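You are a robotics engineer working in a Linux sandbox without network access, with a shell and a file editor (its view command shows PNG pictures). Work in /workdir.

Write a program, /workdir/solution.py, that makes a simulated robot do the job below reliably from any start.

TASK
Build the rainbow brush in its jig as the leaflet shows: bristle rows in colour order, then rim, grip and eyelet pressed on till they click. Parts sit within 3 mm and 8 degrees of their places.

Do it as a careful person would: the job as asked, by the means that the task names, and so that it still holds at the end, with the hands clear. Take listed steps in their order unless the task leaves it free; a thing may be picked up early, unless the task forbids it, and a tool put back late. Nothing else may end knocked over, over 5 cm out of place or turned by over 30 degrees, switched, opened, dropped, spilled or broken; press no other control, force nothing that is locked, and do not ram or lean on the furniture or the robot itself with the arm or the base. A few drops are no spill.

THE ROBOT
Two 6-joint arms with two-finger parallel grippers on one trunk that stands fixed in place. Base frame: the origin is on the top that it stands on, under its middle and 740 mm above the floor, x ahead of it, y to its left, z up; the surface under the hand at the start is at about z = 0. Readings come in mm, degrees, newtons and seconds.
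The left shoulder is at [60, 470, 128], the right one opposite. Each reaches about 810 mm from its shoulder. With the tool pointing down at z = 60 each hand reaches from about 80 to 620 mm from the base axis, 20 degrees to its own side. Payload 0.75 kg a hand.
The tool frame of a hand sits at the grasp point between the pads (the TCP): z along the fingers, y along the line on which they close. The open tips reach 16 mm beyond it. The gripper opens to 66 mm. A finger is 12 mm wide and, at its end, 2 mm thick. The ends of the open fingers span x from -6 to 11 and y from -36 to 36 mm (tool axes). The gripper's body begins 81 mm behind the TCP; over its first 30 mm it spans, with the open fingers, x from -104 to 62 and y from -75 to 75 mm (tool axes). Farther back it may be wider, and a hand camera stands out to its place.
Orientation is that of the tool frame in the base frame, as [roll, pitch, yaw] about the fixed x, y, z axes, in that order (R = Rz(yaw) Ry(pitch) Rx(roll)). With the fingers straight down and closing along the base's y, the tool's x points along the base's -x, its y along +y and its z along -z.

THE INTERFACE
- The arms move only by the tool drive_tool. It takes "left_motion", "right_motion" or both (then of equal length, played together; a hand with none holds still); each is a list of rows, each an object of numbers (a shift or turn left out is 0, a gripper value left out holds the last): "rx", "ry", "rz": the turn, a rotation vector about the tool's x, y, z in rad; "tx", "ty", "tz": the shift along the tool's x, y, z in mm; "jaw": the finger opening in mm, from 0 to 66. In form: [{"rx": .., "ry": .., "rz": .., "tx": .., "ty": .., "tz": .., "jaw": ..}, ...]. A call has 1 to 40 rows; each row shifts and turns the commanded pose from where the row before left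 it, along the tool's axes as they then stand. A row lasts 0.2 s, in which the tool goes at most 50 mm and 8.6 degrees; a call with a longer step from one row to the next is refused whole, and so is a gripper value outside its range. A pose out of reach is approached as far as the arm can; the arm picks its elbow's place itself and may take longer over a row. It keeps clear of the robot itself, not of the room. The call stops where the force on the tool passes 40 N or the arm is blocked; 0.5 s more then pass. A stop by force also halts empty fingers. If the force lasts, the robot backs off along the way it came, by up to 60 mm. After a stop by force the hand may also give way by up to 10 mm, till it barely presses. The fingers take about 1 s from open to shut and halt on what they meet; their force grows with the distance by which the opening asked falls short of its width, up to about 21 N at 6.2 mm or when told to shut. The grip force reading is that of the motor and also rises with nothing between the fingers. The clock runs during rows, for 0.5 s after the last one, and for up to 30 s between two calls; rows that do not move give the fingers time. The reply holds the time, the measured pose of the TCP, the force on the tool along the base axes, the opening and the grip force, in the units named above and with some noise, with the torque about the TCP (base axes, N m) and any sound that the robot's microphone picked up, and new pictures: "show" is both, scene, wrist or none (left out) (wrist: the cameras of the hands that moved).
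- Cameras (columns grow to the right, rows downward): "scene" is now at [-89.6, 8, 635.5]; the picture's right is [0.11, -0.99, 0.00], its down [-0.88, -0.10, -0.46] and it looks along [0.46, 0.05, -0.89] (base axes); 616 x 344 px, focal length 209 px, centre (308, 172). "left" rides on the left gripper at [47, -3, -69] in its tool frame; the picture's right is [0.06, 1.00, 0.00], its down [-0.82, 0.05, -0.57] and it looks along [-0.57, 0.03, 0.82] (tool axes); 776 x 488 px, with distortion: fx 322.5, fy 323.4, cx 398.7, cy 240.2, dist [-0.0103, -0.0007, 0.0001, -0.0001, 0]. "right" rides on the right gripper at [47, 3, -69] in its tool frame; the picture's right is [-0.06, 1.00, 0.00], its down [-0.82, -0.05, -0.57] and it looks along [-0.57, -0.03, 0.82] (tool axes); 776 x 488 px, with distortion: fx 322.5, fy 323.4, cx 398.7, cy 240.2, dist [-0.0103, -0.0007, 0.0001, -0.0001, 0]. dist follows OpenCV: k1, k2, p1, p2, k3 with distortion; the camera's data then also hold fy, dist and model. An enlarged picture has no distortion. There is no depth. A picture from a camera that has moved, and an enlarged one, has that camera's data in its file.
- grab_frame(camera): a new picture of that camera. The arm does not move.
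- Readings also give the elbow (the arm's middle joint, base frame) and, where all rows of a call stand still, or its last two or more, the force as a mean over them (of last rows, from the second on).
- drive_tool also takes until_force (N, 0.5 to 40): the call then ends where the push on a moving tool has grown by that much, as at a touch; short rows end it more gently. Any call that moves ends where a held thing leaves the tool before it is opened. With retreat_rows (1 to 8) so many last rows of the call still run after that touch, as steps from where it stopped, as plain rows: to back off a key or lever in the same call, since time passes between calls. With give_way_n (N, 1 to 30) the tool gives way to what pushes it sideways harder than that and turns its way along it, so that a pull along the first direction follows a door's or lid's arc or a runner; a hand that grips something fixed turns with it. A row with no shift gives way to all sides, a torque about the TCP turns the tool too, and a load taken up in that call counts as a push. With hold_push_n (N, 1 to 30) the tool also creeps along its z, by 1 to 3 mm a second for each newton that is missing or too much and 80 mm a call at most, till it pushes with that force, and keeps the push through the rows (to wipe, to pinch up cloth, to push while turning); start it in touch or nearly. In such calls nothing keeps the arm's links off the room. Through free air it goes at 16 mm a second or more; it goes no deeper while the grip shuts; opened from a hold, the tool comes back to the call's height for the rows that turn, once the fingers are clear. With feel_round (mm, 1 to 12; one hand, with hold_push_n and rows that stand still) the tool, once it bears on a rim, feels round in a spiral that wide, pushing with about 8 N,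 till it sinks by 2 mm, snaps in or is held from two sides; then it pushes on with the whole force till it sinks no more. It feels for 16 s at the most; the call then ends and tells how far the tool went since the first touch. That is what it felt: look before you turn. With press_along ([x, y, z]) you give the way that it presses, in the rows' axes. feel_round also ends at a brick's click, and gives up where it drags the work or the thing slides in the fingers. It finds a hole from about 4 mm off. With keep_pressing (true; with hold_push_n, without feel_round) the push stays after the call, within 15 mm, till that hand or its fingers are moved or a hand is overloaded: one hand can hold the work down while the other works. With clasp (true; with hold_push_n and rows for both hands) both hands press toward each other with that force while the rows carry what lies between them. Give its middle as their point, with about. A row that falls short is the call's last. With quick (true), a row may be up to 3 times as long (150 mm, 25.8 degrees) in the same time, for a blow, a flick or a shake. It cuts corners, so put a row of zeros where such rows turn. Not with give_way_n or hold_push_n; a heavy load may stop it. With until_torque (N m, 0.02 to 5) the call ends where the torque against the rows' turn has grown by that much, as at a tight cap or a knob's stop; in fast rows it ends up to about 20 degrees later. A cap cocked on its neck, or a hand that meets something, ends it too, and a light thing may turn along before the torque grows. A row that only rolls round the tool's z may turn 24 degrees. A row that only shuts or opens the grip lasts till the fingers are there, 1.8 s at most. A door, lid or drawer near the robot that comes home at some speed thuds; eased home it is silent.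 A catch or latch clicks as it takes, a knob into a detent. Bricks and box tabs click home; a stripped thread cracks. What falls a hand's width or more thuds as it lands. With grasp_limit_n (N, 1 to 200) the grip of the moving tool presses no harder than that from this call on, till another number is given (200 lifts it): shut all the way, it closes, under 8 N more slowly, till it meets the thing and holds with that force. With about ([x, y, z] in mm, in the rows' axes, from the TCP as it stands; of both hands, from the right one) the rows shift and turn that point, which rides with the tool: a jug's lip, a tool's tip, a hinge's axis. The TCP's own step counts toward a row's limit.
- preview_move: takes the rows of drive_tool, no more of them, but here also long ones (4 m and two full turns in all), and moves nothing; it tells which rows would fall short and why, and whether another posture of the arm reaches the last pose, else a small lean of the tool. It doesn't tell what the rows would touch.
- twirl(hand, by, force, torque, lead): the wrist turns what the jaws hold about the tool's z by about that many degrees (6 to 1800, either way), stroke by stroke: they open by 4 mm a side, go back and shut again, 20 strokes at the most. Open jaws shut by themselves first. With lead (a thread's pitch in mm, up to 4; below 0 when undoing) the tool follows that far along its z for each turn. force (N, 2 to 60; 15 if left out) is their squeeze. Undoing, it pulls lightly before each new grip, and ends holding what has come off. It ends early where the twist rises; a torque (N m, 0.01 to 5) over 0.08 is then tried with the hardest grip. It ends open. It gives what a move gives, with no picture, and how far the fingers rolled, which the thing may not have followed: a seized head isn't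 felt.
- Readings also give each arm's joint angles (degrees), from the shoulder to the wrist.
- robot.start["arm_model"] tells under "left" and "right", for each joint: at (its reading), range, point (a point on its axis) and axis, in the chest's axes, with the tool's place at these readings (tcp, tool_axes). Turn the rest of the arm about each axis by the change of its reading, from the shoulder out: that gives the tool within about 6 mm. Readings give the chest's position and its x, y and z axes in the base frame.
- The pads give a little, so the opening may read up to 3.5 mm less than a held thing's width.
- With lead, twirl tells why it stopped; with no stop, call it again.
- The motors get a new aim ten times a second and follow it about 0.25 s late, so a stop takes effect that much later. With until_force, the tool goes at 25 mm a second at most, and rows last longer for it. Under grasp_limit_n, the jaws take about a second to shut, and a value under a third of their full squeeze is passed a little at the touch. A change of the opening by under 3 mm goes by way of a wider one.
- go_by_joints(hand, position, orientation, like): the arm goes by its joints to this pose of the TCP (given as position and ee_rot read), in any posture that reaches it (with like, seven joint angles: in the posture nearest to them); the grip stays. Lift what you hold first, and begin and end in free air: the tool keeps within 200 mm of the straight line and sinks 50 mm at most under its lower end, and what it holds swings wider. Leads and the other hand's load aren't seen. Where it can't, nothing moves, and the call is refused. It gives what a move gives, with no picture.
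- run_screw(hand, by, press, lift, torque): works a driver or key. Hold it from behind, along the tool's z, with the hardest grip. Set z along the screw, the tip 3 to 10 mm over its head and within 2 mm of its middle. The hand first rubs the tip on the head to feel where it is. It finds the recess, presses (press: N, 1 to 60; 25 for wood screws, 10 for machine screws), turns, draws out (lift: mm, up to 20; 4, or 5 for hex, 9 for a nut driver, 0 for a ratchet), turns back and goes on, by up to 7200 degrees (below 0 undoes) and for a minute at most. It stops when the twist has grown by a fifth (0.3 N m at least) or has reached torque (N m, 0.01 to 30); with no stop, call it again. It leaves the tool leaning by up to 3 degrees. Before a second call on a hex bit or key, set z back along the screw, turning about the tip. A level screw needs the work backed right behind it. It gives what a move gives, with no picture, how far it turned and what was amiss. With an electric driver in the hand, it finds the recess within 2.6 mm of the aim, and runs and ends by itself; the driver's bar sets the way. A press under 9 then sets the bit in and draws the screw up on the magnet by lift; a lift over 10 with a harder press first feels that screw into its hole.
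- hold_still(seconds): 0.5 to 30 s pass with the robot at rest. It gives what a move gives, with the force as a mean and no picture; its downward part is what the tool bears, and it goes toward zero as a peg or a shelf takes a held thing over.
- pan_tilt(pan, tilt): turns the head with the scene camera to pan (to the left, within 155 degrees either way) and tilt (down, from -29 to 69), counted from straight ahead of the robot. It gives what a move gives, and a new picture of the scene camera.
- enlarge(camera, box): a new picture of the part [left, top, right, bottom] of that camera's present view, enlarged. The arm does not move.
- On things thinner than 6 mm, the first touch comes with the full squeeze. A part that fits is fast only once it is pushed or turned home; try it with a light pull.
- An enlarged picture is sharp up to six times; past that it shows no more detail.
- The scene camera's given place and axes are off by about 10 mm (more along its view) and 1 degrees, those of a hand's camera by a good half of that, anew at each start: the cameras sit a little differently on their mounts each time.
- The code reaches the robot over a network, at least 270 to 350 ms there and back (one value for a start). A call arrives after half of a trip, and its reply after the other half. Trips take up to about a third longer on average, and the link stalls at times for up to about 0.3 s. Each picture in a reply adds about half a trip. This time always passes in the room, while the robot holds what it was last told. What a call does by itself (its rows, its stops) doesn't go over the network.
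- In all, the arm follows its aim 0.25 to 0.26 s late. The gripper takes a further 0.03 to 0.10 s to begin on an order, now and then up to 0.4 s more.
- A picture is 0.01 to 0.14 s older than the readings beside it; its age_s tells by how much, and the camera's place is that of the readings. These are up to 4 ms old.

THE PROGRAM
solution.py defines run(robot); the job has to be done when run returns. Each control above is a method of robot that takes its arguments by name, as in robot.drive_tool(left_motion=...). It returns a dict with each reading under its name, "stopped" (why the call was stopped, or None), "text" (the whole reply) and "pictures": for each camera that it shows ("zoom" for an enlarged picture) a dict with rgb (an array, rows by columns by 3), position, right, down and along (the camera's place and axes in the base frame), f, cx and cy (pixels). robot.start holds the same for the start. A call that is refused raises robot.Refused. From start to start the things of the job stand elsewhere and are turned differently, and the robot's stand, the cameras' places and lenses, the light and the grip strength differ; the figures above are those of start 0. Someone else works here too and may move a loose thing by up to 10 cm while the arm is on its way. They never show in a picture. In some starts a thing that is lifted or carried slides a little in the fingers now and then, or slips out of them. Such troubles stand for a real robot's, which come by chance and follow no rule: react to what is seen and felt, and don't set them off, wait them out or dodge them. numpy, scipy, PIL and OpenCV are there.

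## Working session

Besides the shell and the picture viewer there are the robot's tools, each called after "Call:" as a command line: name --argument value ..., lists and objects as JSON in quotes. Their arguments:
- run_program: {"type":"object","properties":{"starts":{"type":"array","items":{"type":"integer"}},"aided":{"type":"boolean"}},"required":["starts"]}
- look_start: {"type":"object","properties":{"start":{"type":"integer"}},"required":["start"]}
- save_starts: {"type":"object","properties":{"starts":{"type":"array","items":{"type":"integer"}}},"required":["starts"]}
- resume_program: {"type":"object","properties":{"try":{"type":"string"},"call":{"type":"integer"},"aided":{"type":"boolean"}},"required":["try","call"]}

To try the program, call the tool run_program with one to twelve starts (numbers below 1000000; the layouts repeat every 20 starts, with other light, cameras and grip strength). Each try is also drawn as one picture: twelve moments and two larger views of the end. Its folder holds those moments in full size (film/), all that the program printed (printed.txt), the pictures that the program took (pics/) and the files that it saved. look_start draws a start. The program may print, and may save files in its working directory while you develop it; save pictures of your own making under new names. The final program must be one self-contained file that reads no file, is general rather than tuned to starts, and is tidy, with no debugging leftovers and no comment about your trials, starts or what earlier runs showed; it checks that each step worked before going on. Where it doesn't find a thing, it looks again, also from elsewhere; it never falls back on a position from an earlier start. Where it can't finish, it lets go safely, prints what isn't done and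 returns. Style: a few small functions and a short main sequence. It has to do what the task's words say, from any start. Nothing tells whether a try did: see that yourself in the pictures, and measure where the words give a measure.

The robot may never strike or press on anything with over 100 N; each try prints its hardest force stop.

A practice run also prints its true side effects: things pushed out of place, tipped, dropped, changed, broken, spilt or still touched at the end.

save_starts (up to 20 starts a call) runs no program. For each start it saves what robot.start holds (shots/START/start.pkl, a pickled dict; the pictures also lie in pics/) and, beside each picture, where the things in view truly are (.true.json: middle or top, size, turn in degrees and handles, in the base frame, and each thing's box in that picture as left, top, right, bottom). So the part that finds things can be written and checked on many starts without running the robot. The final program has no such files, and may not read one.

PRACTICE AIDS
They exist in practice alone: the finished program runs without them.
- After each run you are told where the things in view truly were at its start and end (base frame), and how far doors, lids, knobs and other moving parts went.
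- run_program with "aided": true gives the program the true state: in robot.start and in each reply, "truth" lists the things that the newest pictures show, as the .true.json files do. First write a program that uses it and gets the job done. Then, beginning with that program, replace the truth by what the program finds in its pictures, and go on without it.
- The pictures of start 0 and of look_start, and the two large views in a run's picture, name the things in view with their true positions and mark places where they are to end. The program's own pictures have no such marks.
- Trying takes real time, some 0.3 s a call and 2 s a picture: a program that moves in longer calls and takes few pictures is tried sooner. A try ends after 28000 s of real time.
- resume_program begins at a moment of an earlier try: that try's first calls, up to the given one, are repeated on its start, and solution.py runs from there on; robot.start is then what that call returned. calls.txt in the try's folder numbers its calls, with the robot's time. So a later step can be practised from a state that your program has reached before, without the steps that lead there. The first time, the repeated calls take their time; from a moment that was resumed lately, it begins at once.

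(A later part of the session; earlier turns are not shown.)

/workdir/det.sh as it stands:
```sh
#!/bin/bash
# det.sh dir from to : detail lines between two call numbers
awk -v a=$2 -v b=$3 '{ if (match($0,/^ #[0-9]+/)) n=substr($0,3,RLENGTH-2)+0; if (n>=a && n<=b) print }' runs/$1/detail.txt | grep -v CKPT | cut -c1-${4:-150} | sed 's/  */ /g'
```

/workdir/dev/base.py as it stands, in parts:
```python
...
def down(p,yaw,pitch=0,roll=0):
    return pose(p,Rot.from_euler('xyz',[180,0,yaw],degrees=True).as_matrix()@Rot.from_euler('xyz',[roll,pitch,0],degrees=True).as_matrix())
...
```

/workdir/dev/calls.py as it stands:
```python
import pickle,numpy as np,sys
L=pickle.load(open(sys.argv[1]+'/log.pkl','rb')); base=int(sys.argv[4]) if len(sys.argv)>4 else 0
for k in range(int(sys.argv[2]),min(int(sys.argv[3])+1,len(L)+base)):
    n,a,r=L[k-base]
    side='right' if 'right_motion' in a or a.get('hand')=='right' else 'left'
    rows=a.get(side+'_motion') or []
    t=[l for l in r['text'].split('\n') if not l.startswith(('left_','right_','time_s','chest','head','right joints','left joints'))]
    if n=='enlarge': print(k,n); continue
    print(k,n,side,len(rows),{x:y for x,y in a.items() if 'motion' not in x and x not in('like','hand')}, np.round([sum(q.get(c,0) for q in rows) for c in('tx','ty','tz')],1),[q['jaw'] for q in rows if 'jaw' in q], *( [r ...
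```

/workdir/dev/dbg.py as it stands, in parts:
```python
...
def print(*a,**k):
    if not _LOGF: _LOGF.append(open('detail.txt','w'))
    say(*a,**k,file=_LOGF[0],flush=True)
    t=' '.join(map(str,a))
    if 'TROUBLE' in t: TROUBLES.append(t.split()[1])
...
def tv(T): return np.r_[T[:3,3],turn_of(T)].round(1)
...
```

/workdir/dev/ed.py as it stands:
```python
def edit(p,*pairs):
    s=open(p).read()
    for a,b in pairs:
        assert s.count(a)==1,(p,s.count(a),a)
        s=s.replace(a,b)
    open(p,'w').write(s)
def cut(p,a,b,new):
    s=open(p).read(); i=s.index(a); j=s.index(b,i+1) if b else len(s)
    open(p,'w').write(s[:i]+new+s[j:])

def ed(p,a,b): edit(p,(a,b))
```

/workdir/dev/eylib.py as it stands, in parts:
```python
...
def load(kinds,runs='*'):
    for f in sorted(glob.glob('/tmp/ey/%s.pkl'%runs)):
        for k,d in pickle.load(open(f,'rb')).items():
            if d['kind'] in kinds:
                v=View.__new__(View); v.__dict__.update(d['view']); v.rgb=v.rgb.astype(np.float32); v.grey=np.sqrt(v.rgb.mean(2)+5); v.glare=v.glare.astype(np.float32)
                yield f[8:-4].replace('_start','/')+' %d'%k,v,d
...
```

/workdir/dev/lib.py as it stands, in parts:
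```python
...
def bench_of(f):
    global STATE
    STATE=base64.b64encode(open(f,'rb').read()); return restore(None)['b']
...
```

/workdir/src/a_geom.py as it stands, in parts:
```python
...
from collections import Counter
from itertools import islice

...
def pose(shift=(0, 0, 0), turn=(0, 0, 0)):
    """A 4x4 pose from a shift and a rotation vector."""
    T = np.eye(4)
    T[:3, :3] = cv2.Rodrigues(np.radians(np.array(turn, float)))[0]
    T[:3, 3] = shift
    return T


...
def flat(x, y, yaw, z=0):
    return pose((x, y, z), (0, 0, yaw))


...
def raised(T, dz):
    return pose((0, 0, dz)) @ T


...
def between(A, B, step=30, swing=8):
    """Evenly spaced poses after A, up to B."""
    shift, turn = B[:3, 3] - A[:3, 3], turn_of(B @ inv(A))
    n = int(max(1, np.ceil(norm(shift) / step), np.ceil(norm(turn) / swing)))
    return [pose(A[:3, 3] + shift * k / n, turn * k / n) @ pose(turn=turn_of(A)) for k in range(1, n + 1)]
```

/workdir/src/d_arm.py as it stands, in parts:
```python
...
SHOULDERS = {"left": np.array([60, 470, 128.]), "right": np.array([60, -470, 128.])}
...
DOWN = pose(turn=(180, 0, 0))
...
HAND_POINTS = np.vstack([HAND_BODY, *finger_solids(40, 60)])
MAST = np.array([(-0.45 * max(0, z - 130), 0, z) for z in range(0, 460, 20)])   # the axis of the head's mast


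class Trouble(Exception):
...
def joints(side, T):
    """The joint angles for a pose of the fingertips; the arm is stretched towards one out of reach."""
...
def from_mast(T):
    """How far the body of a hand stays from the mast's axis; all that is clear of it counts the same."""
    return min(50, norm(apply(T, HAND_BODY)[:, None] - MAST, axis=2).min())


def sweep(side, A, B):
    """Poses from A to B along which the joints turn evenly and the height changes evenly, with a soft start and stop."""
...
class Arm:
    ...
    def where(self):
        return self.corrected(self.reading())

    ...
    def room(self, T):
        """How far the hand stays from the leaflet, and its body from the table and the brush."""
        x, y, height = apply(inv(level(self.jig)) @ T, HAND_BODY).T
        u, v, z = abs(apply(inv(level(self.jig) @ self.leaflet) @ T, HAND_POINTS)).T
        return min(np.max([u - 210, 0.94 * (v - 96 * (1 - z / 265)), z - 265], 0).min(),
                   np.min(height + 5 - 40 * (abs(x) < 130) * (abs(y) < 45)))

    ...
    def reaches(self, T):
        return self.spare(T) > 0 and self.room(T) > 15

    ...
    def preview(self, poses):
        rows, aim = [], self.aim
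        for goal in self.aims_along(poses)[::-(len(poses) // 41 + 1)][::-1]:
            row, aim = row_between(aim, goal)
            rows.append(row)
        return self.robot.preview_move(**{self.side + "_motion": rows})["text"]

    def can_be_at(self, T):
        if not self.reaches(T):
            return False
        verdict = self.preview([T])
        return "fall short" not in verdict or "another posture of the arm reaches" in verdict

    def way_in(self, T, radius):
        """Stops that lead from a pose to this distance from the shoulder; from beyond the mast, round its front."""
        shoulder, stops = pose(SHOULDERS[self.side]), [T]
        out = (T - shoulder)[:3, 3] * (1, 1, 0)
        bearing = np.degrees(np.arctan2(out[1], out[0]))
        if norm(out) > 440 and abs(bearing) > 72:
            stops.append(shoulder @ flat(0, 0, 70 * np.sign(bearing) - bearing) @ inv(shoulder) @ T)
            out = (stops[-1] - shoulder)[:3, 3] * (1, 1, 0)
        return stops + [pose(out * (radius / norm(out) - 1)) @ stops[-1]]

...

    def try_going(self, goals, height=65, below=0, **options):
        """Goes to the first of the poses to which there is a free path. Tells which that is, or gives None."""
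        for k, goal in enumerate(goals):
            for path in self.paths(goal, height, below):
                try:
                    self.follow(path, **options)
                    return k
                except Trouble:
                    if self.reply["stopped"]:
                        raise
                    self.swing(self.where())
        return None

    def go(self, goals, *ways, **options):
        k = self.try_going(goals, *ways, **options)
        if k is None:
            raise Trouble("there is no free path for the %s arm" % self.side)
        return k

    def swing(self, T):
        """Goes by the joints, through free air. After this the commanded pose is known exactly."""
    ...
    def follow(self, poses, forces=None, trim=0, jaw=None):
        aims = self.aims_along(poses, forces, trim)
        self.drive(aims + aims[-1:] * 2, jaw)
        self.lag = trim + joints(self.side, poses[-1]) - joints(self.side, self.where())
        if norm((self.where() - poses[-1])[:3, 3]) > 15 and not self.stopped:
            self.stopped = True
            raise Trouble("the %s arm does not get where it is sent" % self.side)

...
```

Call:
run_program --starts '[203,207,211,212,213,217,202,201,208,209,216,219]' --aided true

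```text
start 203: the program ran to its end; ended at 753 s after 472 calls; force stops 0; side effects: none; picture: runs/052_start203/film.png
truly, at the start (base frame, mm): red bristle row middle [40.0, 189.0, 14.0], turned 69.0 degrees; orange bristle row middle [416.0, -116.0, 14.0], turned 124.0 degrees; yellow bristle row middle [164.0, 29.0, 14.0], turned -40.0 degrees; green bristle row middle [69.0, -103.0, 14.0], turned -125.0 degrees; teal bristle row middle [412.0, -55.0, 14.0], turned -118.0 degrees; blue bristle row middle [203.0, -117.0, 14.0], turned -58.0 degrees; purple bristle row middle [371.0, 165.0, 14.0], turned -154.0 degrees; brush rim middle [218.0, -216.0, 5.0], turned 2.0 degrees; handle grip middle [114.0, 185.0, 6.0], turned -31.0 degrees; hanging eyelet middle [85.0, -57.0, 7.0], turned 177.0 degrees; brush body middle [320.0, -36.0, 16.0], turned -90.0 degrees; leaflet middle [597.0, -47.0, 133.0], turned -93.0 degrees; eyelet stand middle [285.0, -350.0, 5.0], turned -90.0 degrees
truly, at the end (base frame, mm): orange bristle row middle [319.0, -62.0, 29.0], turned 89.0 degrees; yellow bristle row middle [320.0, -76.0, 29.0], turned -91.0 degrees; green bristle row middle [319.0, -90.0, 29.0], turned -91.0 degrees; teal bristle row middle [319.0, -104.0, 29.0], turned -90.0 degrees; blue bristle row middle [319.0, -118.0, 29.0], turned -91.0 degrees; purple bristle row middle [319.0, -132.0, 29.0], turned 89.0 degrees; brush rim middle [319.0, -90.0, 25.0], turned 90.0 degrees; handle grip middle [320.0, 17.0, 21.0], turned -90.0 degrees; hanging eyelet middle [320.0, 65.0, 20.0], turned 177.0 degrees; eyelet stand middle [285.0, -350.0, 5.0], turned -90.0 degrees
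fitted 10 calls 472
troubles

start 207: the program ran to its end; ended at 835 s after 533 calls; force stops 0; side effects: none; picture: runs/052_start207/film.png
truly, at the start (base frame, mm): red bristle row middle [292.0, 227.0, 14.0], turned -140.0 degrees; orange bristle row middle [329.0, -255.0, 14.0], turned -107.0 degrees; yellow bristle row middle [52.0, 84.0, 14.0], turned 4.0 degrees; green bristle row middle [137.0, -318.0, 14.0], turned -69.0 degrees; teal bristle row middle [240.0, 135.0, 14.0], turned -167.0 degrees; blue bristle row middle [191.0, -85.0, 14.0], turned 30.0 degrees; purple bristle row middle [96.0, 24.0, 14.0], turned -4.0 degrees; brush rim middle [128.0, -218.0, 5.0], turned 100.0 degrees; handle grip middle [261.0, 27.0, 6.0], turned 92.0 degrees; brush body middle [320.0, -36.0, 16.0], turned -90.0 degrees; leaflet middle [551.0, -28.0, 133.0], turned -105.0 degrees; eyelet stand middle [285.0, -350.0, 5.0], turned -90.0 degrees
truly, at the end (base frame, mm): brush rim middle [319.0, -90.0, 25.0], turned 90.0 degrees; handle grip middle [320.0, 17.0, 21.0], turned 90.0 degrees; hanging eyelet middle [321.0, 65.0, 20.0], turned 42.0 degrees; eyelet stand middle [285.0, -350.0, 5.0], turned -90.0 degrees
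ODD 163 Refused('the rows must be a list of 1 to 40 entries') (53, '_answer')
fitted 10 calls 532
troubles 163 393

start 211: the program ran to its end; ended at 1030 s after 664 calls; force stops 0; side effects: none; picture: runs/052_start211/film.png
truly, at the start (base frame, mm): red bristle row middle [228.0, -142.0, 14.0], turned -4.0 degrees; orange bristle row middle [26.0, -150.0, 14.0], turned 44.0 degrees; yellow bristle row middle [247.0, 122.0, 14.0], turned 76.0 degrees; green bristle row middle [25.0, -261.0, 14.0], turned -97.0 degrees; teal bristle row middle [131.0, 218.0, 14.0], turned 160.0 degrees; blue bristle row middle [298.0, -328.0, 14.0], turned -109.0 degrees; purple bristle row middle [185.0, 85.0, 14.0], turned 143.0 degrees; brush rim middle [-60.0, -361.0, 5.0], turned 106.0 degrees; handle grip middle [249.0, 34.0, 6.0], turned -153.0 degrees; hanging eyelet middle [112.0, -322.0, 7.0], turned -100.0 degrees; leaflet middle [450.0, -129.0, 133.0], turned -89.0 degrees; brush body middle [170.0, -86.0, 16.0], turned -90.0 degrees; eyelet stand middle [135.0, -400.0, 5.0], turned -90.0 degrees
truly, at the end (base frame, mm): red bristle row middle [170.0, -98.0, 29.0], turned 89.0 degrees; orange bristle row middle [170.0, -112.0, 29.0], turned 89.0 degrees; yellow bristle row middle [170.0, -126.0, 29.0], turned 89.0 degrees; green bristle row middle [169.0, -140.0, 29.0], turned -91.0 degrees; teal bristle row middle [169.0, -154.0, 29.0], turned 90.0 degrees; blue bristle row middle [169.0, -168.0, 29.0], turned 89.0 degrees; purple bristle row middle [169.0, -182.0, 29.0], turned 90.0 degrees; brush rim middle [169.0, -140.0, 25.0], turned -91.0 degrees; handle grip middle [170.0, -33.0, 21.0], turned -90.0 degrees; hanging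 eyelet middle [170.0, 15.0, 20.0], turned 15.0 degrees; eyelet stand middle [135.0, -400.0, 5.0], turned -90.0 degrees
fitted 10 calls 664
troubles 621

start 212: the program ran to its end; ended at 873 s after 541 calls; force stops 0; side effects: none; picture: runs/052_start212/film.png
truly, at the start (base frame, mm): red bristle row middle [249.0, 169.0, 14.0], turned -22.0 degrees; orange bristle row middle [50.0, -90.0, 14.0], turned -137.0 degrees; yellow bristle row middle [261.0, 96.0, 14.0], turned -55.0 degrees; green bristle row middle [142.0, -116.0, 14.0], turned 85.0 degrees; teal bristle row middle [142.0, 293.0, 14.0], turned 108.0 degrees; blue bristle row middle [168.0, -258.0, 14.0], turned 22.0 degrees; purple bristle row middle [284.0, -96.0, 14.0], turned 116.0 degrees; brush rim middle [-16.0, -276.0, 5.0], turned 135.0 degrees; handle grip middle [131.0, 213.0, 6.0], turned 0.0 degrees; hanging eyelet middle [134.0, -12.0, 7.0], turned -43.0 degrees; leaflet middle [453.0, 67.0, 133.0], turned -93.0 degrees; brush body middle [220.0, -86.0, 16.0], turned -90.0 degrees; eyelet stand middle [185.0, -400.0, 5.0], turned -90.0 degrees
truly, at the end (base frame, mm): orange bristle row middle [220.0, -112.0, 29.0], turned -90.0 degrees; yellow bristle row middle [219.0, -126.0, 29.0], turned -90.0 degrees; green bristle row middle [219.0, -140.0, 29.0], turned 90.0 degrees; teal bristle row middle [219.0, -155.0, 29.0], turned 90.0 degrees; blue bristle row middle [219.0, -169.0, 29.0], turned 90.0 degrees; purple bristle row middle [219.0, -183.0, 29.0], turned -91.0 degrees; brush rim middle [219.0, -141.0, 25.0], turned 90.0 degrees; handle grip middle [220.0, -34.0, 21.0], turned -90.0 degrees; hanging eyelet middle [220.0, 14.0, 20.0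], turned -44.0 degrees; eyelet stand middle [185.0, -400.0, 5.0], turned -90.0 degrees
fitted 10 calls 541
troubles

start 213: the program ran to its end; ended at 989 s after 1119 calls; force stops 0; side effects: none; picture: runs/052_start213/film.png
truly, at the start (base frame, mm): red bristle row middle [247.0, 11.0, 14.0], turned -27.0 degrees; orange bristle row middle [99.0, -156.0, 14.0], turned 165.0 degrees; yellow bristle row middle [213.0, 94.0, 14.0], turned -17.0 degrees; green bristle row middle [344.0, -351.0, 14.0], turned -5.0 degrees; teal bristle row middle [51.0, 91.0, 14.0], turned 134.0 degrees; blue bristle row middle [2.0, -79.0, 14.0], turned -152.0 degrees; purple bristle row middle [255.0, 348.0, 14.0], turned -80.0 degrees; brush rim middle [138.0, -321.0, 5.0], turned 170.0 degrees; handle grip middle [91.0, -4.0, 6.0], turned 172.0 degrees; hanging eyelet middle [6.0, -327.0, 7.0], turned 169.0 degrees; leaflet middle [390.0, 2.0, 133.0], turned -88.0 degrees; brush body middle [170.0, -86.0, 16.0], turned -90.0 degrees
truly, at the end (base frame, mm): blue bristle row middle [172.0, -167.0, 29.0], turned -90.0 degrees; purple bristle row middle [76.0, -68.0, 14.0], turned 120.0 degrees; brush rim middle [138.0, -321.0, 5.0], turned 170.0 degrees; handle grip middle [91.0, -4.0, 6.0], turned 172.0 degrees; hanging eyelet middle [6.0, -327.0, 7.0], turned 169.0 degrees; brush body middle [171.0, -86.0, 16.0], turned -90.0 degrees; leaflet middle [390.0, 2.0, 133.0], turned -88.0 degrees; eyelet stand middle [135.0, -400.0, 5.0], turned -90.0 degrees
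fitted 6 calls 1119
troubles 326 388 450 512 574 636 698 760 822 884 1099 1101 1103 1105 1107 1109 1111 1113 1115 1117

start 217: the program ran to its end; ended at 945 s after 582 calls; force stops 0; side effects: none; picture: runs/052_start217/film.png
truly, at the start (base frame, mm): red bristle row middle [407.0, 215.0, 14.0], turned -154.0 degrees; orange bristle row middle [127.0, -261.0, 14.0], turned -175.0 degrees; yellow bristle row middle [299.0, 58.0, 14.0], turned -21.0 degrees; green bristle row middle [325.0, -282.0, 14.0], turned 77.0 degrees; teal bristle row middle [208.0, 187.0, 14.0], turned -138.0 degrees; blue bristle row middle [313.0, -352.0, 14.0], turned -28.0 degrees; purple bristle row middle [141.0, 243.0, 14.0], turned 62.0 degrees; brush rim middle [265.0, -127.0, 5.0], turned 64.0 degrees; handle grip middle [82.0, -131.0, 6.0], turned 62.0 degrees; hanging eyelet middle [-31.0, -184.0, 7.0], turned -82.0 degrees; leaflet middle [435.0, -36.0, 133.0], turned -91.0 degrees; brush body middle [170.0, -86.0, 16.0], turned -90.0 degrees
truly, at the end (base frame, mm): red bristle row middle [171.0, -99.0, 29.0], turned -90.0 degrees; orange bristle row middle [171.0, -113.0, 29.0], turned -90.0 degrees; yellow bristle row middle [171.0, -126.0, 29.0], turned -90.0 degrees; green bristle row middle [171.0, -140.0, 29.0], turned 90.0 degrees; teal bristle row middle [171.0, -155.0, 29.0], turned -90.0 degrees; blue bristle row middle [171.0, -169.0, 29.0], turned 90.0 degrees; purple bristle row middle [171.0, -182.0, 29.0], turned 90.0 degrees; brush rim middle [171.0, -140.0, 25.0], turned -90.0 degrees; handle grip middle [170.0, -33.0, 21.0], turned 90.0 degrees; hanging eyelet middle [170.0, 15.0, 20.0], turned -109.0 degrees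; eyelet stand middle [135.0, -400.0, 5.0], turned -90.0 degrees
fitted 10 calls 582
troubles

start 202: the program ran to its end; ended at 798 s after 505 calls; force stops 0; side effects: none; picture: runs/052_start202/film.png
truly, at the start (base frame, mm): red bristle row middle [165.0, 134.0, 14.0], turned 99.0 degrees; orange bristle row middle [516.0, -261.0, 14.0], turned -26.0 degrees; yellow bristle row middle [397.0, 382.0, 14.0], turned 68.0 degrees; green bristle row middle [392.0, -120.0, 14.0], turned 45.0 degrees; teal bristle row middle [103.0, 19.0, 14.0], turned 2.0 degrees; blue bristle row middle [435.0, -31.0, 14.0], turned 75.0 degrees; purple bristle row middle [246.0, 452.0, 14.0], turned 47.0 degrees; brush rim middle [255.0, -153.0, 5.0], turned 174.0 degrees; handle grip middle [374.0, 184.0, 6.0], turned -29.0 degrees; hanging eyelet middle [281.0, -233.0, 7.0], turned -31.0 degrees; eyelet stand middle [285.0, -300.0, 5.0], turned -90.0 degrees
truly, at the end (base frame, mm): orange bristle row middle [319.0, -12.0, 29.0], turned 90.0 degrees; yellow bristle row middle [319.0, -26.0, 29.0], turned 90.0 degrees; green bristle row middle [319.0, -40.0, 29.0], turned 90.0 degrees; teal bristle row middle [319.0, -54.0, 29.0], turned 90.0 degrees; blue bristle row middle [319.0, -68.0, 29.0], turned 90.0 degrees; purple bristle row middle [319.0, -82.0, 29.0], turned 90.0 degrees; brush rim middle [319.0, -40.0, 25.0], turned -90.0 degrees; handle grip middle [319.0, 67.0, 21.0], turned -90.0 degrees; hanging eyelet middle [320.0, 115.0, 20.0], turned 179.0 degrees; eyelet stand middle [285.0, -300.0, 5.0], turned -90.0 degrees
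fitted 10 calls 505
troubles

start 201: the program ran to its end; ended at 919 s after 548 calls; force stops 0; side effects: none; picture: runs/052_start201/film.png
truly, at the start (base frame, mm): red bristle row middle [142.0, -16.0, 14.0], turned -159.0 degrees; orange bristle row middle [278.0, -386.0, 14.0], turned 141.0 degrees; yellow bristle row middle [433.0, 186.0, 14.0], turned -65.0 degrees; green bristle row middle [545.0, -475.0, 14.0], turned 103.0 degrees; teal bristle row middle [494.0, 190.0, 14.0], turned 161.0 degrees; blue bristle row middle [418.0, -352.0, 14.0], turned -70.0 degrees; purple bristle row middle [515.0, -24.0, 14.0], turned 62.0 degrees; brush rim middle [224.0, -104.0, 5.0], turned 94.0 degrees; handle grip middle [190.0, 115.0, 6.0], turned -13.0 degrees; hanging eyelet middle [456.0, -161.0, 7.0], turned -96.0 degrees; eyelet stand middle [335.0, -400.0, 5.0], turned -90.0 degrees; brush body middle [370.0, -86.0, 16.0], turned -90.0 degrees
truly, at the end (base frame, mm): yellow bristle row middle [369.0, -126.0, 29.0], turned -90.0 degrees; green bristle row middle [369.0, -141.0, 29.0], turned -90.0 degrees; teal bristle row middle [369.0, -155.0, 29.0], turned -90.0 degrees; blue bristle row middle [369.0, -168.0, 29.0], turned 90.0 degrees; brush rim middle [369.0, -141.0, 25.0], turned 90.0 degrees; handle grip middle [370.0, -34.0, 21.0], turned -90.0 degrees; hanging eyelet middle [370.0, 14.0, 20.0], turned -36.0 degrees; eyelet stand middle [335.0, -400.0, 5.0], turned -90.0 degrees
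fitted 10 calls 548
troubles 409

start 208: the program ran to its end; ended at 921 s after 566 calls; force stops 0; side effects: none; picture: runs/052_start208/film.png
truly, at the start (base frame, mm): red bristle row middle [113.0, 80.0, 14.0], turned -52.0 degrees; orange bristle row middle [350.0, -20.0, 14.0], turned 58.0 degrees; yellow bristle row middle [498.0, 291.0, 14.0], turned 71.0 degrees; green bristle row middle [138.0, -140.0, 14.0], turned -106.0 degrees; teal bristle row middle [600.0, 223.0, 14.0], turned -172.0 degrees; blue bristle row middle [495.0, -17.0, 14.0], turned 169.0 degrees; purple bristle row middle [424.0, 117.0, 14.0], turned -97.0 degrees; brush rim middle [532.0, -462.0, 5.0], turned -153.0 degrees; handle grip middle [250.0, -88.0, 6.0], turned 54.0 degrees; brush body middle [420.0, -36.0, 16.0], turned -90.0 degrees; leaflet middle [685.0, -40.0, 133.0], turned -95.0 degrees; eyelet stand middle [385.0, -350.0, 5.0], turned -90.0 degrees
truly, at the end (base frame, mm): red bristle row middle [420.0, -49.0, 29.0], turned -90.0 degrees; orange bristle row middle [420.0, -63.0, 29.0], turned 89.0 degrees; yellow bristle row middle [420.0, -76.0, 29.0], turned -90.0 degrees; green bristle row middle [419.0, -91.0, 29.0], turned -91.0 degrees; teal bristle row middle [420.0, -104.0, 29.0], turned -91.0 degrees; purple bristle row middle [419.0, -133.0, 29.0], turned 90.0 degrees; brush rim middle [419.0, -91.0, 25.0], turned -90.0 degrees; handle grip middle [420.0, 16.0, 21.0], turned 89.0 degrees; hanging eyelet middle [421.0, 64.0, 20.0], turned 17.0 degrees; eyelet stand middle [385.0, -350.0, 5.0], turned -90.0 degrees
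fitted 10 calls 566
troubles

start 209: the program ran to its end; ended at 776 s after 489 calls; force stops 0; side effects: none; picture: runs/052_start209/film.png
truly, at the start (base frame, mm): red bristle row middle [154.0, -22.0, 14.0], turned 68.0 degrees; orange bristle row middle [458.0, -427.0, 14.0], turned 81.0 degrees; yellow bristle row middle [479.0, 268.0, 14.0], turned 19.0 degrees; green bristle row middle [347.0, -354.0, 14.0], turned -79.0 degrees; teal bristle row middle [303.0, -14.0, 14.0], turned -33.0 degrees; blue bristle row middle [166.0, -139.0, 14.0], turned -43.0 degrees; purple bristle row middle [269.0, 182.0, 14.0], turned -114.0 degrees; brush rim middle [249.0, -371.0, 5.0], turned -80.0 degrees; handle grip middle [448.0, 0.0, 6.0], turned -69.0 degrees; hanging eyelet middle [276.0, -278.0, 7.0], turned -158.0 degrees; brush body middle [370.0, -86.0, 16.0], turned -90.0 degrees; leaflet middle [649.0, -7.0, 133.0], turned -90.0 degrees; eyelet stand middle [335.0, -400.0, 5.0], turned -90.0 degrees
truly, at the end (base frame, mm): yellow bristle row middle [369.0, -126.0, 29.0], turned -90.0 degrees; teal bristle row middle [369.0, -154.0, 29.0], turned -91.0 degrees; purple bristle row middle [369.0, -182.0, 29.0], turned -91.0 degrees; brush rim middle [369.0, -140.0, 25.0], turned -91.0 degrees; handle grip middle [370.0, -33.0, 21.0], turned 90.0 degrees; hanging eyelet middle [371.0, 15.0, 20.0], turned -99.0 degrees; eyelet stand middle [335.0, -400.0, 5.0], turned -90.0 degrees
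fitted 10 calls 489
troubles

start 216: the program ran to its end; ended at 627 s after 422 calls; force stops 0; side effects: none; picture: runs/052_start216/film.png
truly, at the start (base frame, mm): red bristle row middle [393.0, 64.0, 14.0], turned 69.0 degrees; orange bristle row middle [76.0, -285.0, 14.0], turned -76.0 degrees; yellow bristle row middle [363.0, 147.0, 14.0], turned -114.0 degrees; green bristle row middle [260.0, -359.0, 14.0], turned 2.0 degrees; teal bristle row middle [155.0, 92.0, 14.0], turned 116.0 degrees; blue bristle row middle [477.0, -155.0, 14.0], turned 75.0 degrees; purple bristle row middle [180.0, -21.0, 14.0], turned -76.0 degrees; brush rim middle [177.0, -196.0, 5.0], turned -151.0 degrees; handle grip middle [161.0, -81.0, 6.0], turned 62.0 degrees; brush body middle [370.0, -86.0, 16.0], turned -90.0 degrees; eyelet stand middle [335.0, -400.0, 5.0], turned -90.0 degrees; leaflet middle [651.0, -44.0, 133.0], turned -87.0 degrees
truly, at the end (base frame, mm): red bristle row middle [369.0, -99.0, 29.0], turned 89.0 degrees; yellow bristle row middle [369.0, -127.0, 29.0], turned -91.0 degrees; teal bristle row middle [369.0, -154.0, 29.0], turned 89.0 degrees; blue bristle row middle [369.0, -169.0, 29.0], turned 89.0 degrees; brush rim middle [369.0, -140.0, 25.0], turned -91.0 degrees; handle grip middle [370.0, -33.0, 21.0], turned 90.0 degrees; hanging eyelet middle [371.0, 15.0, 20.0], turned -79.0 degrees; eyelet stand middle [335.0, -400.0, 5.0], turned -90.0 degrees
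fitted 10 calls 422
troubles

start 219: the program ran to its end; ended at 1061 s after 594 calls; force stops 0; side effects: none; picture: runs/052_start219/film.png
truly, at the start (base frame, mm): red bristle row middle [583.0, 206.0, 14.0], turned -135.0 degrees; orange bristle row middle [276.0, -366.0, 14.0], turned -20.0 degrees; yellow bristle row middle [247.0, 2.0, 14.0], turned -101.0 degrees; green bristle row middle [323.0, -255.0, 14.0], turned -149.0 degrees; teal bristle row middle [405.0, 147.0, 14.0], turned -134.0 degrees; blue bristle row middle [425.0, -433.0, 14.0], turned -173.0 degrees; purple bristle row middle [536.0, 203.0, 14.0], turned -175.0 degrees; brush rim middle [104.0, -180.0, 5.0], turned 93.0 degrees; handle grip middle [126.0, 100.0, 6.0], turned 57.0 degrees; hanging eyelet middle [534.0, -407.0, 7.0], turned 47.0 degrees; brush body middle [370.0, -86.0, 16.0], turned -90.0 degrees; leaflet middle [603.0, -117.0, 133.0], turned -83.0 degrees; eyelet stand middle [335.0, -400.0, 5.0], turned -90.0 degrees
truly, at the end (base frame, mm): red bristle row middle [370.0, -98.0, 29.0], turned -90.0 degrees; orange bristle row middle [369.0, -112.0, 29.0], turned 90.0 degrees; yellow bristle row middle [369.0, -126.0, 29.0], turned -90.0 degrees; green bristle row middle [369.0, -140.0, 29.0], turned -90.0 degrees; teal bristle row middle [369.0, -154.0, 29.0], turned 90.0 degrees; blue bristle row middle [369.0, -168.0, 29.0], turned -90.0 degrees; purple bristle row middle [369.0, -182.0, 29.0], turned 90.0 degrees; brush rim middle [369.0, -140.0, 25.0], turned 90.0 degrees; handle grip middle [370.0, -33.0, 21.0], turned 90.0 degrees; hanging eyelet middle [370.0, 15.0, 20.0], turned -74.0 degrees; eyelet stand middle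 [335.0, -400.0, 5.0], turned -90.0 degrees
fitted 10 calls 594
troubles 481
```

```bash
cd /workdir; grep -E "Trying|TROUBLE|set down|^==|Stopped|survey" runs/052_start213/detail.txt | cut -c1-200 | head -60; ./det.sh 052_start213 270 330 200
```

```text
survey 12 {'red b': ([253.0, 23.0], 1), 'orang': ([107.0, -147.0], 2), 'yello': ([215.0, 104.0], 2), 'green': ([352.0, -338.0], 1), 'teal ': ([55.0, 101.0], 1), 'blue ': ([8.0, -70.0], 1), 'purpl': ([
== red bristle row 12
  set down 61 right right [  60. -120.    0.   -0.   -0. -150.] 0.0 [([53.0, -129.0, 14.0], 30.0, 0)]
== orange bristle row 93
== yellow bristle row 123
  set down 156 right right [  80. -160.    0.    0.    0.  180.] 0.0 [([75.0, -170.0, 14.0], -1.0, 0)]
== green bristle row 200
== teal bristle row 240
Trying the teal bristle row again: there is no place to put the teal bristle row down
  TROUBLE 326 [([49.0, 94.0, 14.0], 134.0, 0)]
Trying the teal bristle row again: there is no place to put the teal bristle row down
  TROUBLE 388 [([50.0, 96.0, 36.0], 134.0, 1)]
Trying the teal bristle row again: there is no place to put the teal bristle row down
  TROUBLE 450 [([50.0, 98.0, 59.0], 134.0, 2)]
Trying the teal bristle row again: there is no place to put the teal bristle row down
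  TROUBLE 512 [([51.0, 99.0, 73.0], 134.0, 2)]
Trying the teal bristle row again: there is no place to put the teal bristle row down
  TROUBLE 574 [([51.0, 100.0, 90.0], 134.0, 3)]
Trying the teal bristle row again: there is no place to put the teal bristle row down
  TROUBLE 636 [([51.0, 100.0, 106.0], 134.0, 3)]
Trying the teal bristle row again: there is no place to put the teal bristle row down
  TROUBLE 698 [([52.0, 100.0, 124.0], 134.0, 3)]
Trying the teal bristle row again: there is no place to put the teal bristle row down
  TROUBLE 760 [([51.0, 98.0, 132.0], 133.0, 3)]
Trying the teal bristle row again: there is no place to put the teal bristle row down
  TROUBLE 822 [([51.0, 94.0, 151.0], 133.0, 3)]
Trying the teal bristle row again: there is no place to put the teal bristle row down
  TROUBLE 884 [([51.0, 86.0, 169.0], 133.0, 4)]
  set down 895 right right [  60. -120.    0.    0.    0.  -60.] 0.0 [([56.0, -127.0, 14.0], -61.0, 0)]
== blue bristle row 936
  set down 978 right right [  60. -120.    0.    0.    0.   30.] 0.0 [([52.0, -126.0, 14.0], -152.0, 0)]
== purple bristle row 1008
  set down 1065 left right [200. 140.   0.  -0.  -0. -90.] 0.0 [([198.0, 128.0, 14.0], 90.0, 0)]
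  set down 1094 left right [ 80. -60.   0.   0.   0. 120.] 0.0 [([76.0, -68.0, 14.0], 120.0, 0)]
Trying the purple bristle row again: there is no free path for the left arm
  TROUBLE 1099 [([76.0, -68.0, 14.0], 120.0, 0)]
Trying the purple bristle row again: there is no free path for the left arm
  TROUBLE 1101 [([76.0, -68.0, 14.0], 120.0, 0)]
Trying the purple bristle row again: there is no free path for the left arm
  TROUBLE 1103 [([76.0, -68.0, 14.0], 120.0, 0)]
Trying the purple bristle row again: there is no free path for the left arm
  TROUBLE 1105 [([76.0, -68.0, 14.0], 120.0, 0)]
Trying the purple bristle row again: there is no free path for the left arm
  TROUBLE 1107 [([76.0, -68.0, 14.0], 120.0, 0)]
Trying the purple bristle row again: there is no free path for the left arm
  TROUBLE 1109 [([76.0, -68.0, 14.0], 120.0, 0)]
Trying the purple bristle row again: there is no free path for the left arm
  TROUBLE 1111 [([76.0, -68.0, 14.0], 120.0, 0)]
Trying the purple bristle row again: there is no free path for the left arm
  TROUBLE 1113 [([76.0, -68.0, 14.0], 120.0, 0)]
Trying the purple bristle row again: there is no free path for the left arm
  TROUBLE 1115 [([76.0, -68.0, 14.0], 120.0, 0)]
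Trying the purple bristle row again: there is no free path for the left arm
  TROUBLE 1117 [([76.0, -68.0, 14.0], 120.0, 0)]
Stopped: the purple bristle row could not be fitted
Stopped: there is no free path for the left arm
```

```bash
cd /workdir; for s in 207 211 201 219; do echo "--- $s"; grep -E -A1 "Trying" runs/052_start$s/detail.txt | cut -c1-220; done; grep -A22 Traceback runs/052_start207/detail.txt | cut -c1-160 | grep -E "File|Refused"
```

```text
--- 207
Trying the yellow bristle row again: the rows must be a list of 1 to 40 entries
  TROUBLE 163 [([52.0, 84.0, 14.0], 4.0, 0)]
--
Trying the brush rim again: the brush rim is not where it was
  TROUBLE 393 [([128.0, -276.0, 5.0], 102.0, 0)]
--- 211
Trying the hanging eyelet again: the hanging eyelet does not go into its seat
  TROUBLE 621 [([192.0, 11.0, 42.0], -74.0, 4)]
--- 201
Trying the brush rim again: the right arm was stopped in row 19 (right hand): the held thing left the tool; the commanded pose is now the measured one
  TROUBLE 409 [([369.0, -102.0, 36.0], 87.0, 13)]
--- 219
Trying the hanging eyelet again: the hanging eyelet is not where it was
  TROUBLE 481 [([488.0, -423.0, 7.0], -151.0, 180)]
  File "solution.py", line 1534, in build
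  File "solution.py", line 1493, in advance
  File "solution.py", line 1486, in fetch
  File "solution.py", line 1201, in take
  File "solution.py", line 682, in try_going
  File "solution.py", line 676, in paths
  File "solution.py", line 647, in preview
  File "solution.py", line 1587, in g
```

```bash
cd /workdir; python3 dev/calls.py runs/052_start213 260 270 | cut -c1-260; python3 dev/calls.py runs/052_start213 1093 1100 | cut -c1-260; cat > /tmp/r.py <<'E'
exec(open('dev/lib.py').read())
b=bench_of('runs/052_start213/ck_purple.pkl'); L=pickle.load(open('runs/052_start213/log.pkl','rb'))
print('leaflet',tv(b.leaflet))
arm=b.arms[0]; arm.reply=L[1094][2]
m=re.search if 0 else None
start=arm.where(); print(tv(start),joints('left',start).round())
goal=flat(233,570,210,300)@DOWN
for height in (75,160):
 for radius in (None,400,320,240):
    A,B=(raised(T,max(0,height-T[2,3])) for T in (start,goal))
    stops=[A,B] if radius is None else arm.way_in(A,radius)+arm.way_in(B,radius)[::-1]
    path=between(start,A,15)+sum((sweep(arm.side,*leg) for leg in zip(stops,stops[1:])),[])+between(B,goal,12)
    print(height,radius,'mast',[round(from_mast(T)) for T in (start,A)],round(min(map(from_mast,path))),'room',round(arm.room(start)),round(min(map(arm.room,path))),[tv(T)[:2] for T in stops])
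E
python3 /tmp/r.py; grep cal runs/052_start213/detail.txt
```

```text
260 enlarge
261 drive_tool right 3 {} [-7.   0.3  1.2] [] [58.3, 93.1, 44.3] [92.0, 50.5, 0.0, 45.2, -5.2, 85.8, 49.7] [-0.6, -4.8, 1.0] 
262 enlarge
263 drive_tool right 1 {} [0. 0. 0.] [20.5] [58.9, 92.8, 43.1] [92.0, 50.9, 0.0, 44.7, -5.2, 86.3, 49.7] [1.0, -11.0, -0.5] 
264 drive_tool right 5 {} [ 5.3 -0.6 18.6] [] [59.1, 91.1, 28.3] [91.9, 51.0, 0.0, 47.4, -5.2, 83.6, 49.6] [0.1, 0.2, 1.3] 
265 drive_tool right 4 {} [-3.1  4.  -0.1] [] [59.0, 92.7, 24.2] [91.9, 52.0, 0.0, 46.2, -5.2, 84.0, 49.6] [-0.2, -11.1, 0.2] 
266 drive_tool right 1 {} [0. 0. 0.] [0.0] [59.1, 95.2, 24.0] [91.9, 52.0, 0.0, 46.2, -5.2, 83.3, 49.5] [-0.2, 1.7, -0.3] 
267 preview_move right 1 {} [ 149.1 -168.9    0.3] [] right hand would fall short: row 1 (row 1: the arm would meet the robot's body; short by 175.0 mm and 131.0 degrees; another posture of the arm reaches the last pose)
268 preview_move right 1 {} [ 162.  -184.5    1.1] [] right hand would fall short: row 1 (row 1: the arm would meet the robot's body; short by 200.0 mm and 60.0 degrees; another posture of the arm reaches the last pose)
269 preview_move right 1 {} [ 162.7 -183.2    0.9] [] right hand would fall short: row 1 (row 1: the arm would meet the robot's body; short by 193.0 mm and 108.0 degrees; another posture of the arm reaches the last pose)
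270 preview_move right 1 {} [ 162.9 -183.6    0.9] [] right hand would fall short: row 1 (row 1: the arm would meet the robot's body; short by 195.0 mm and 133.0 degrees; another posture of the arm reaches the last pose)
1093 drive_tool left 1 {} [0. 0. 0.] [31.2] [76.8, -74.5, 28.1] [88.3, 43.8, 0.0, 60.7, -0.3, 74.5, 25.6] [0.3, -2.8, -0.7] 
1094 drive_tool left 5 {} [ -4.   -1.5 -39.6] [] [76.6, -74.6, 57.4] [88.3, 42.4, 0.0, 57.6, -0.3, 79.1, 25.6] [0.9, 0.1, -2.7] 
1095 drive_tool left 3 {} [ 3.1  1.1 10.2] [] [76.6, -74.9, 57.7] [88.3, 42.4, 0.0, 57.6, -0.3, 79.0, 25.6] [-0.6, -3.8, -0.8] 
1096 drive_tool left 1 {} [0. 0. 0.] [44.8] [76.9, -75.1, 57.9] [88.3, 42.4, 0.0, 57.6, -0.3, 78.9, 25.6] [-0.2, -5.3, -0.3] 
1097 drive_tool left 5 {} [ -3.9  -1.3 -40.1] [] [76.6, -76.1, 88.8] [88.3, 41.4, 0.0, 53.4, -0.2, 84.0, 25.6] [0.1, -1.3, -3.1] 
1098 preview_move left 1 {} [ 494.3  432.3 -252.3] [] every row is in reach
1099 preview_move left 1 {} [ 494.3  432.3 -252.3] [] every row is in reach
1100 preview_move left 1 {} [ 494.3  432.3 -252.3] [] every row is in reach
leaflet [396.  16.   0.   0.   0. -88.]
[ 76.7 -74.8  41.4  93.3 153.1  -0.9] [-88.  42.  58.   0.  79. -26.]
75 None mast [42, 46] 43 room 103 -37 [array([ 76.7, -74.8]), array([233., 570.])]
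75 400 mast [42, 46] 43 room 103 -38 [array([ 76.7, -74.8]), array([246.4, -42.2]), array([196.8,  94.1]), array([406.3, 670.2]), array([233., 570.])]
75 320 mast [42, 46] 43 room 103 -17 [array([ 76.7, -74.8]), array([246.4, -42.2]), array([169.4, 169.3]), array([337. , 630.1]), array([233., 570.])]
75 240 mast [42, 46] 43 room 103 -17 [array([ 76.7, -74.8]), array([246.4, -42.2]), array([142.1, 244.5]), array([267.8, 590.1]), array([233., 570.])]
160 None mast [42, 50] 44 room 103 -19 [array([ 76.7, -74.8]), array([233., 570.])]
160 400 mast [42, 50] 44 room 103 -17 [array([ 76.7, -74.8]), array([246.4, -42.2]), array([196.8,  94.1]), array([406.3, 670.2]), array([233., 570.])]
160 320 mast [42, 50] 44 room 103 12 [array([ 76.7, -74.8]), array([246.4, -42.2]), array([169.4, 169.3]), array([337. , 630.1]), array([233., 570.])]
160 240 mast [42, 50] 44 room 103 12 [array([ 76.7, -74.8]), array([246.4, -42.2]), array([142.1, 244.5]), array([267.8, 590.1]), array([233., 570.])]
cal right 5 res 5.0 [ 0.01 -1.06  0.1   5.17 -1.2  -3.37]
cal left 5 res 10.4 [-0.07 -0.47  0.36 -1.19  0.5  -1.62]
```

```bash
cd /workdir; cat > /tmp/e.py <<'E'
exec(open('dev/ed.py').read())
ed('src/d_arm.py','[::-(len(poses) // 41 + 1)]','[::len(poses) // -40]')
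cut('src/d_arm.py','    def way_in(self','    def try_going','''    def way_in(self, T, radius, front):
        """Stops that lead from a pose to this distance from the shoulder; from beyond the mast, by way of this bearing."""
        shoulder, stops = pose(SHOULDERS[self.side]), [T]
        x, y, _ = (T - shoulder)[:3, 3]
        bearing = np.degrees(np.arctan2(y, x))
        if np.hypot(x, y) > 440 and abs(bearing) > front:
            stops.append(shoulder @ flat(0, 0, front * np.sign(bearing) - bearing) @ inv(shoulder) @ T)
        out = (stops[-1] - shoulder)[:3, 3] * (1, 1, 0)
        return stops + [pose(out * (radius / norm(out) - 1)) @ stops[-1]]

    def paths(self, goal, height):
        """Paths to a pose that keep off the leaflet: up to the given height, across, and down. Those by the mast come last."""
        start, close = self.where(), []
        A, B = (raised(T, max(0, height - T[2, 3])) for T in (start, goal))
        detours = [self.way_in(A, radius, front) + self.way_in(B, radius, front)[::-1]
                   for front in (180, 80, 70) for radius in (400, 320, 240)]
        for stops in [[A, B]] + detours[:3] + [stops for stops in detours if len(stops) > 4]:
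            path = between(start, A, 15) + sum((sweep(self.side, *leg) for leg in zip(stops, stops[1:])), [])
            path += between(B, goal, 12)
            if min(map(self.room, path)) > min(14, self.room(start) - 2):
                if min(map(from_mast, path)) > min(map(from_mast, (start, A, B, goal))) - 10:
                    yield path
                else:
                    close.append(path)
        yield from close

''')
cut('src/d_arm.py','        for k, goal in enumerate(goals):','    def go(self','''        for k, goal in enumerate(goals):
            further = [pose((x, y, -below)) @ goal for x, y in ((0, 0), (3, 0), (0, 3), (-3, 0), (0, -3)) if below]
            for path in self.paths(goal, height) if self.reaches(goal) and self.can_be_at(raised(goal, -below)) else ():
                if "fall short" in self.preview(path + further):
                    continue
                try:
                    self.follow(path, **options)
                    return k
                except Trouble:
                    if self.reply["stopped"]:
                        raise
                    self.swing(self.where())
                    raise
        return None

''')
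E
python3 /tmp/e.py; sed -n '/def try_going/,/def go/p' src/d_arm.py; grep -l "out of reach" runs/04[2-5]*/detail.txt runs/052*/detail.txt | wc -l; python3 - <<'E'
import pickle,glob
for f in sorted(glob.glob('/workdir/runs/04[2-6]*/log.pkl')+glob.glob('/workdir/runs/052*/log.pkl')):
    L=pickle.load(open(f,'rb'))
    x=[(k,len(a.get('left_motion') or a.get('right_motion'))) for k,(n,a,r) in enumerate(L) if n=='drive_tool' and 'out of reach' in r['text']]
    if x: print(f[14:27],x[:6])
E
```

```text
    def try_going(self, goals, height=65, below=0, **options):
        """Goes to the first of the poses to which there is a free path. Tells which that is, or gives None."""
        for k, goal in enumerate(goals):
            further = [pose((x, y, -below)) @ goal for x, y in ((0, 0), (3, 0), (0, 3), (-3, 0), (0, -3)) if below]
            for path in self.paths(goal, height) if self.reaches(goal) and self.can_be_at(raised(goal, -below)) else ():
                if "fall short" in self.preview(path + further):
                    continue
                try:
                    self.follow(path, **options)
                    return k
                except Trouble:
                    if self.reply["stopped"]:
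                        raise
                    self.swing(self.where())
                    raise
        return None

    def go(self, goals, *ways, **options):
0
045_start154/ [(239, 31)]
046_start163/ [(815, 4)]
046_start168/ [(556, 9), (559, 5), (562, 5), (565, 5), (568, 5), (571, 5)]
046_start171/ [(1053, 29), (1056, 34), (1059, 28)]
046_start174/ [(1527, 10)]
```

```bash
cd /workdir; cat > /tmp/e.py <<'E'
exec(open('dev/ed.py').read())
cut('src/d_arm.py','    def paths(self','    def try_going','''    def paths(self, goal, height):
        """Paths to a pose that keep off the leaflet: up to the given height, across, and down. Those by the mast come last."""
        for by_mast, (radius, front) in product((False, True), ROUTES):
            start = self.where()
            A, B = (raised(T, max(0, height - T[2, 3])) for T in (start, goal))
            stops = self.way_in(A, radius, front) + self.way_in(B, radius, front)[::-1] if radius else [A, B]
            if front == 180 or len(stops) > 4:
                path = between(start, A, 15) + sum((sweep(self.side, *leg) for leg in zip(stops, stops[1:])), [])
                path += between(B, goal, 12)
                close = min(map(from_mast, path)) < min(map(from_mast, (start, A, B, goal))) - 10
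                if close == by_mast and min(map(self.room, path)) > min(14, self.room(start) - 2):
                    yield path

''')
ed('src/d_arm.py','''                    self.swing(self.where())
                    raise
''','''                    self.swing(self.where())
''')
ed('src/d_arm.py','''   # the axis of the head's mast
''','''   # the axis of the head's mast
ROUTES = [(0, 180)] + [(radius, front) for front in (180, 80, 70) for radius in (400, 320, 240)]     # straight, then detours
''')
ed('src/a_geom.py','import islice','import islice, product')
E
python3 /tmp/e.py; cat > /tmp/r.py <<'E'
exec(open('dev/lib.py').read())
b=bench_of('runs/052_start213/ck_purple.pkl'); L=pickle.load(open('runs/052_start213/log.pkl','rb'))
arm=b.arms[0]; arm.reply=L[1094][2]
t=time.time(); print([len(p) for p in arm.paths(flat(233,570,210,300)@DOWN,75)],time.time()-t)
print([len(list(range(n))[::n//-40]) for n in (1,2,39,40,41,80,81,82,120,121,125)])
E
python3 /tmp/r.py; ./det.sh 052_start211 596 664 200 | grep -v "^ #"; ./det.sh 052_start201 395 440 200| grep -v "^ #"
```

```text
[54, 49] 0.3892943859100342
[1, 2, 39, 40, 21, 40, 27, 28, 40, 31, 32]
 hover 596 [0.7 6.49 6.16] held [-2.8 -0. -7.3 0.6 6.4 0. ]
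 hover 598 [2.64 5.88 5.45] held [-2.7 -0.1 -7.1 0.4 6.3 0. ]
 shallow [ 0.47 6.68 -0.35]
 dip [-0.71 6.38 -0.37] [2.4, 3.5, 2.6] [([176.0, 13.0, 28.0], -70.0, 20)]
 push [ 1.39 7.23 -0.46] [-0.8, 0.0, 6.5] [([177.0, 11.0, 27.0], -71.0, 20)]
 level [-0.4 7.7 -0.66] [-2.1, -7.3, 3.2] [([178.0, 15.0, 27.0], -72.0, 3), ([170.0, -86.0, 16.0], -91.0, 0)]
 seen [-0.58 7.99 -0.07] [-0.6 8.1 5.9 0.2 -0.4 -0.9] [([178.0, 15.0, 27.0], -72.0, 3)]
 MISS hanging eyelet 603
 hover 608 [1.81 8.62 6.3 ] held [-2.7 -0. -7.4 0.5 6.1 0. ]
 hover 610 [0.79 8.88 5.61] held [-2.8 -0. -7.4 0.5 6.4 0. ]
 hover 612 [0.66 8.99 5.8 ] held [-2.8 -0. -7.3 0.6 6.5 0. ]
 hover 614 [2.27 7.45 5.34] held [-2.7 -0. -7.3 0.5 6.4 0. ]
 shallow [-1.2 9.06 -0.48]
 dip [-2.18 6.51 -0.24] [2.3, 2.0, 2.0] [([177.0, 14.0, 28.0], -71.0, 21)]
 push [ 0.75 7.09 -0.46] [-0.6, 2.3, 6.0] [([177.0, 11.0, 28.0], -71.0, 20)]
 level [ 0.22 8.53 -0.54] [-0.3, -7.0, 1.9] [([179.0, 14.0, 27.0], -73.0, 3), ([170.0, -86.0, 16.0], -91.0, 0)]
 seen [0.32 9.28 0.14] [ 0.3 9.4 6.1 0.3 -0.4 -0.9] [([179.0, 14.0, 27.0], -73.0, 3)]
 MISS hanging eyelet 619
Trying the hanging eyelet again: the hanging eyelet does not go into its seat
 TROUBLE 621 [([192.0, 11.0, 42.0], -74.0, 4)]
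 set down 631 right right [260. -40. 0. 0. 0. 0.] 0.0 [([279.0, -57.0, 7.0], 16.0, 0)]
 find 637 ['0 0.86'] [287.4 -54. 1. 0. 0. 0. ] tilt 0 [([279.0, -57.0, 7.0], 16.0, 0)]
 shut 646 width 18.0 16.6 [-0.4 0.2 0.6 -0.1 0.2 -0. ]
 hover 652 [-0.08 -0.53 4.54] held [-1.1 -0.3 -8.3 -0.6 0.6 0. ]
 shallow [-4.47 0.58 -0.33]
 dip [-2.02 -0.04 -2.85] [1.8, 2.3, 4.7] [([170.0, 14.0, 25.0], 14.0, 23)]
 push [ 0.26 0.23 -4.01] [0.9, 5.4, 3.0] [([170.0, 12.0, 24.0], 14.0, 24)]
 level [-0.86 0.68 -5.33] [-1.2, -4.6, 0.5] [([171.0, 15.0, 22.0], 15.0, 0), ([170.0, -86.0, 16.0], -91.0, 0)]
 press 4 [ 0.2 -0.2 1.1] [2.4, 7.6, 0.7] snap
The brush is built.
 find 397 ['0 0.91'] [ 232.2 -105.5 -1.5 0. 0. 93.2] tilt 0 [([224.0, -104.0, 5.0], 94.0, 0)]
 shut 406 width 58.0 57.4 [ 0.1 -0.4 -0.5 -0. 0.1 0.4]
Trying the brush rim again: the right arm was stopped in row 19 (right hand): the held thing left the tool; the commanded pose is now the measured one
 TROUBLE 409 [([369.0, -102.0, 36.0], 87.0, 13)]
 home? 420 0.86 0.94 [ 0.2 0.1 0.3 0.3 -0.8 0.2] [([371.0, -99.0, 29.0], -89.0, 0), ([370.0, -87.0, 16.0], -89.0, 0)]
 home? 420 0.88 0.99 [ 0.2 0.1 0.4 0.4 -0.9 0.2] [([371.0, -112.0, 29.0], -89.0, 0), ([370.0, -87.0, 16.0], -89.0, 0)]
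 home? 420 0.82 0.91 [-0.4 0.3 0.4 0.3 0.5 -0.2] [([372.0, -182.0, 29.0], 91.0, 0), ([370.0, -87.0, 16.0], -89.0, 0)]
survey 432 {'brush': ([436.0, -112.0], 3), 'handl': ([227.0, 106.0], 3), 'hangi': ([491.0, -169.0], 10)}
 find 438 ['0 0.09', '0 0.50'] [ 378.1 -103.9 33.8 -24.1 -10.2 87.3] tilt 24 [([369.0, -102.0, 36.0], 87.0, 13)]
```

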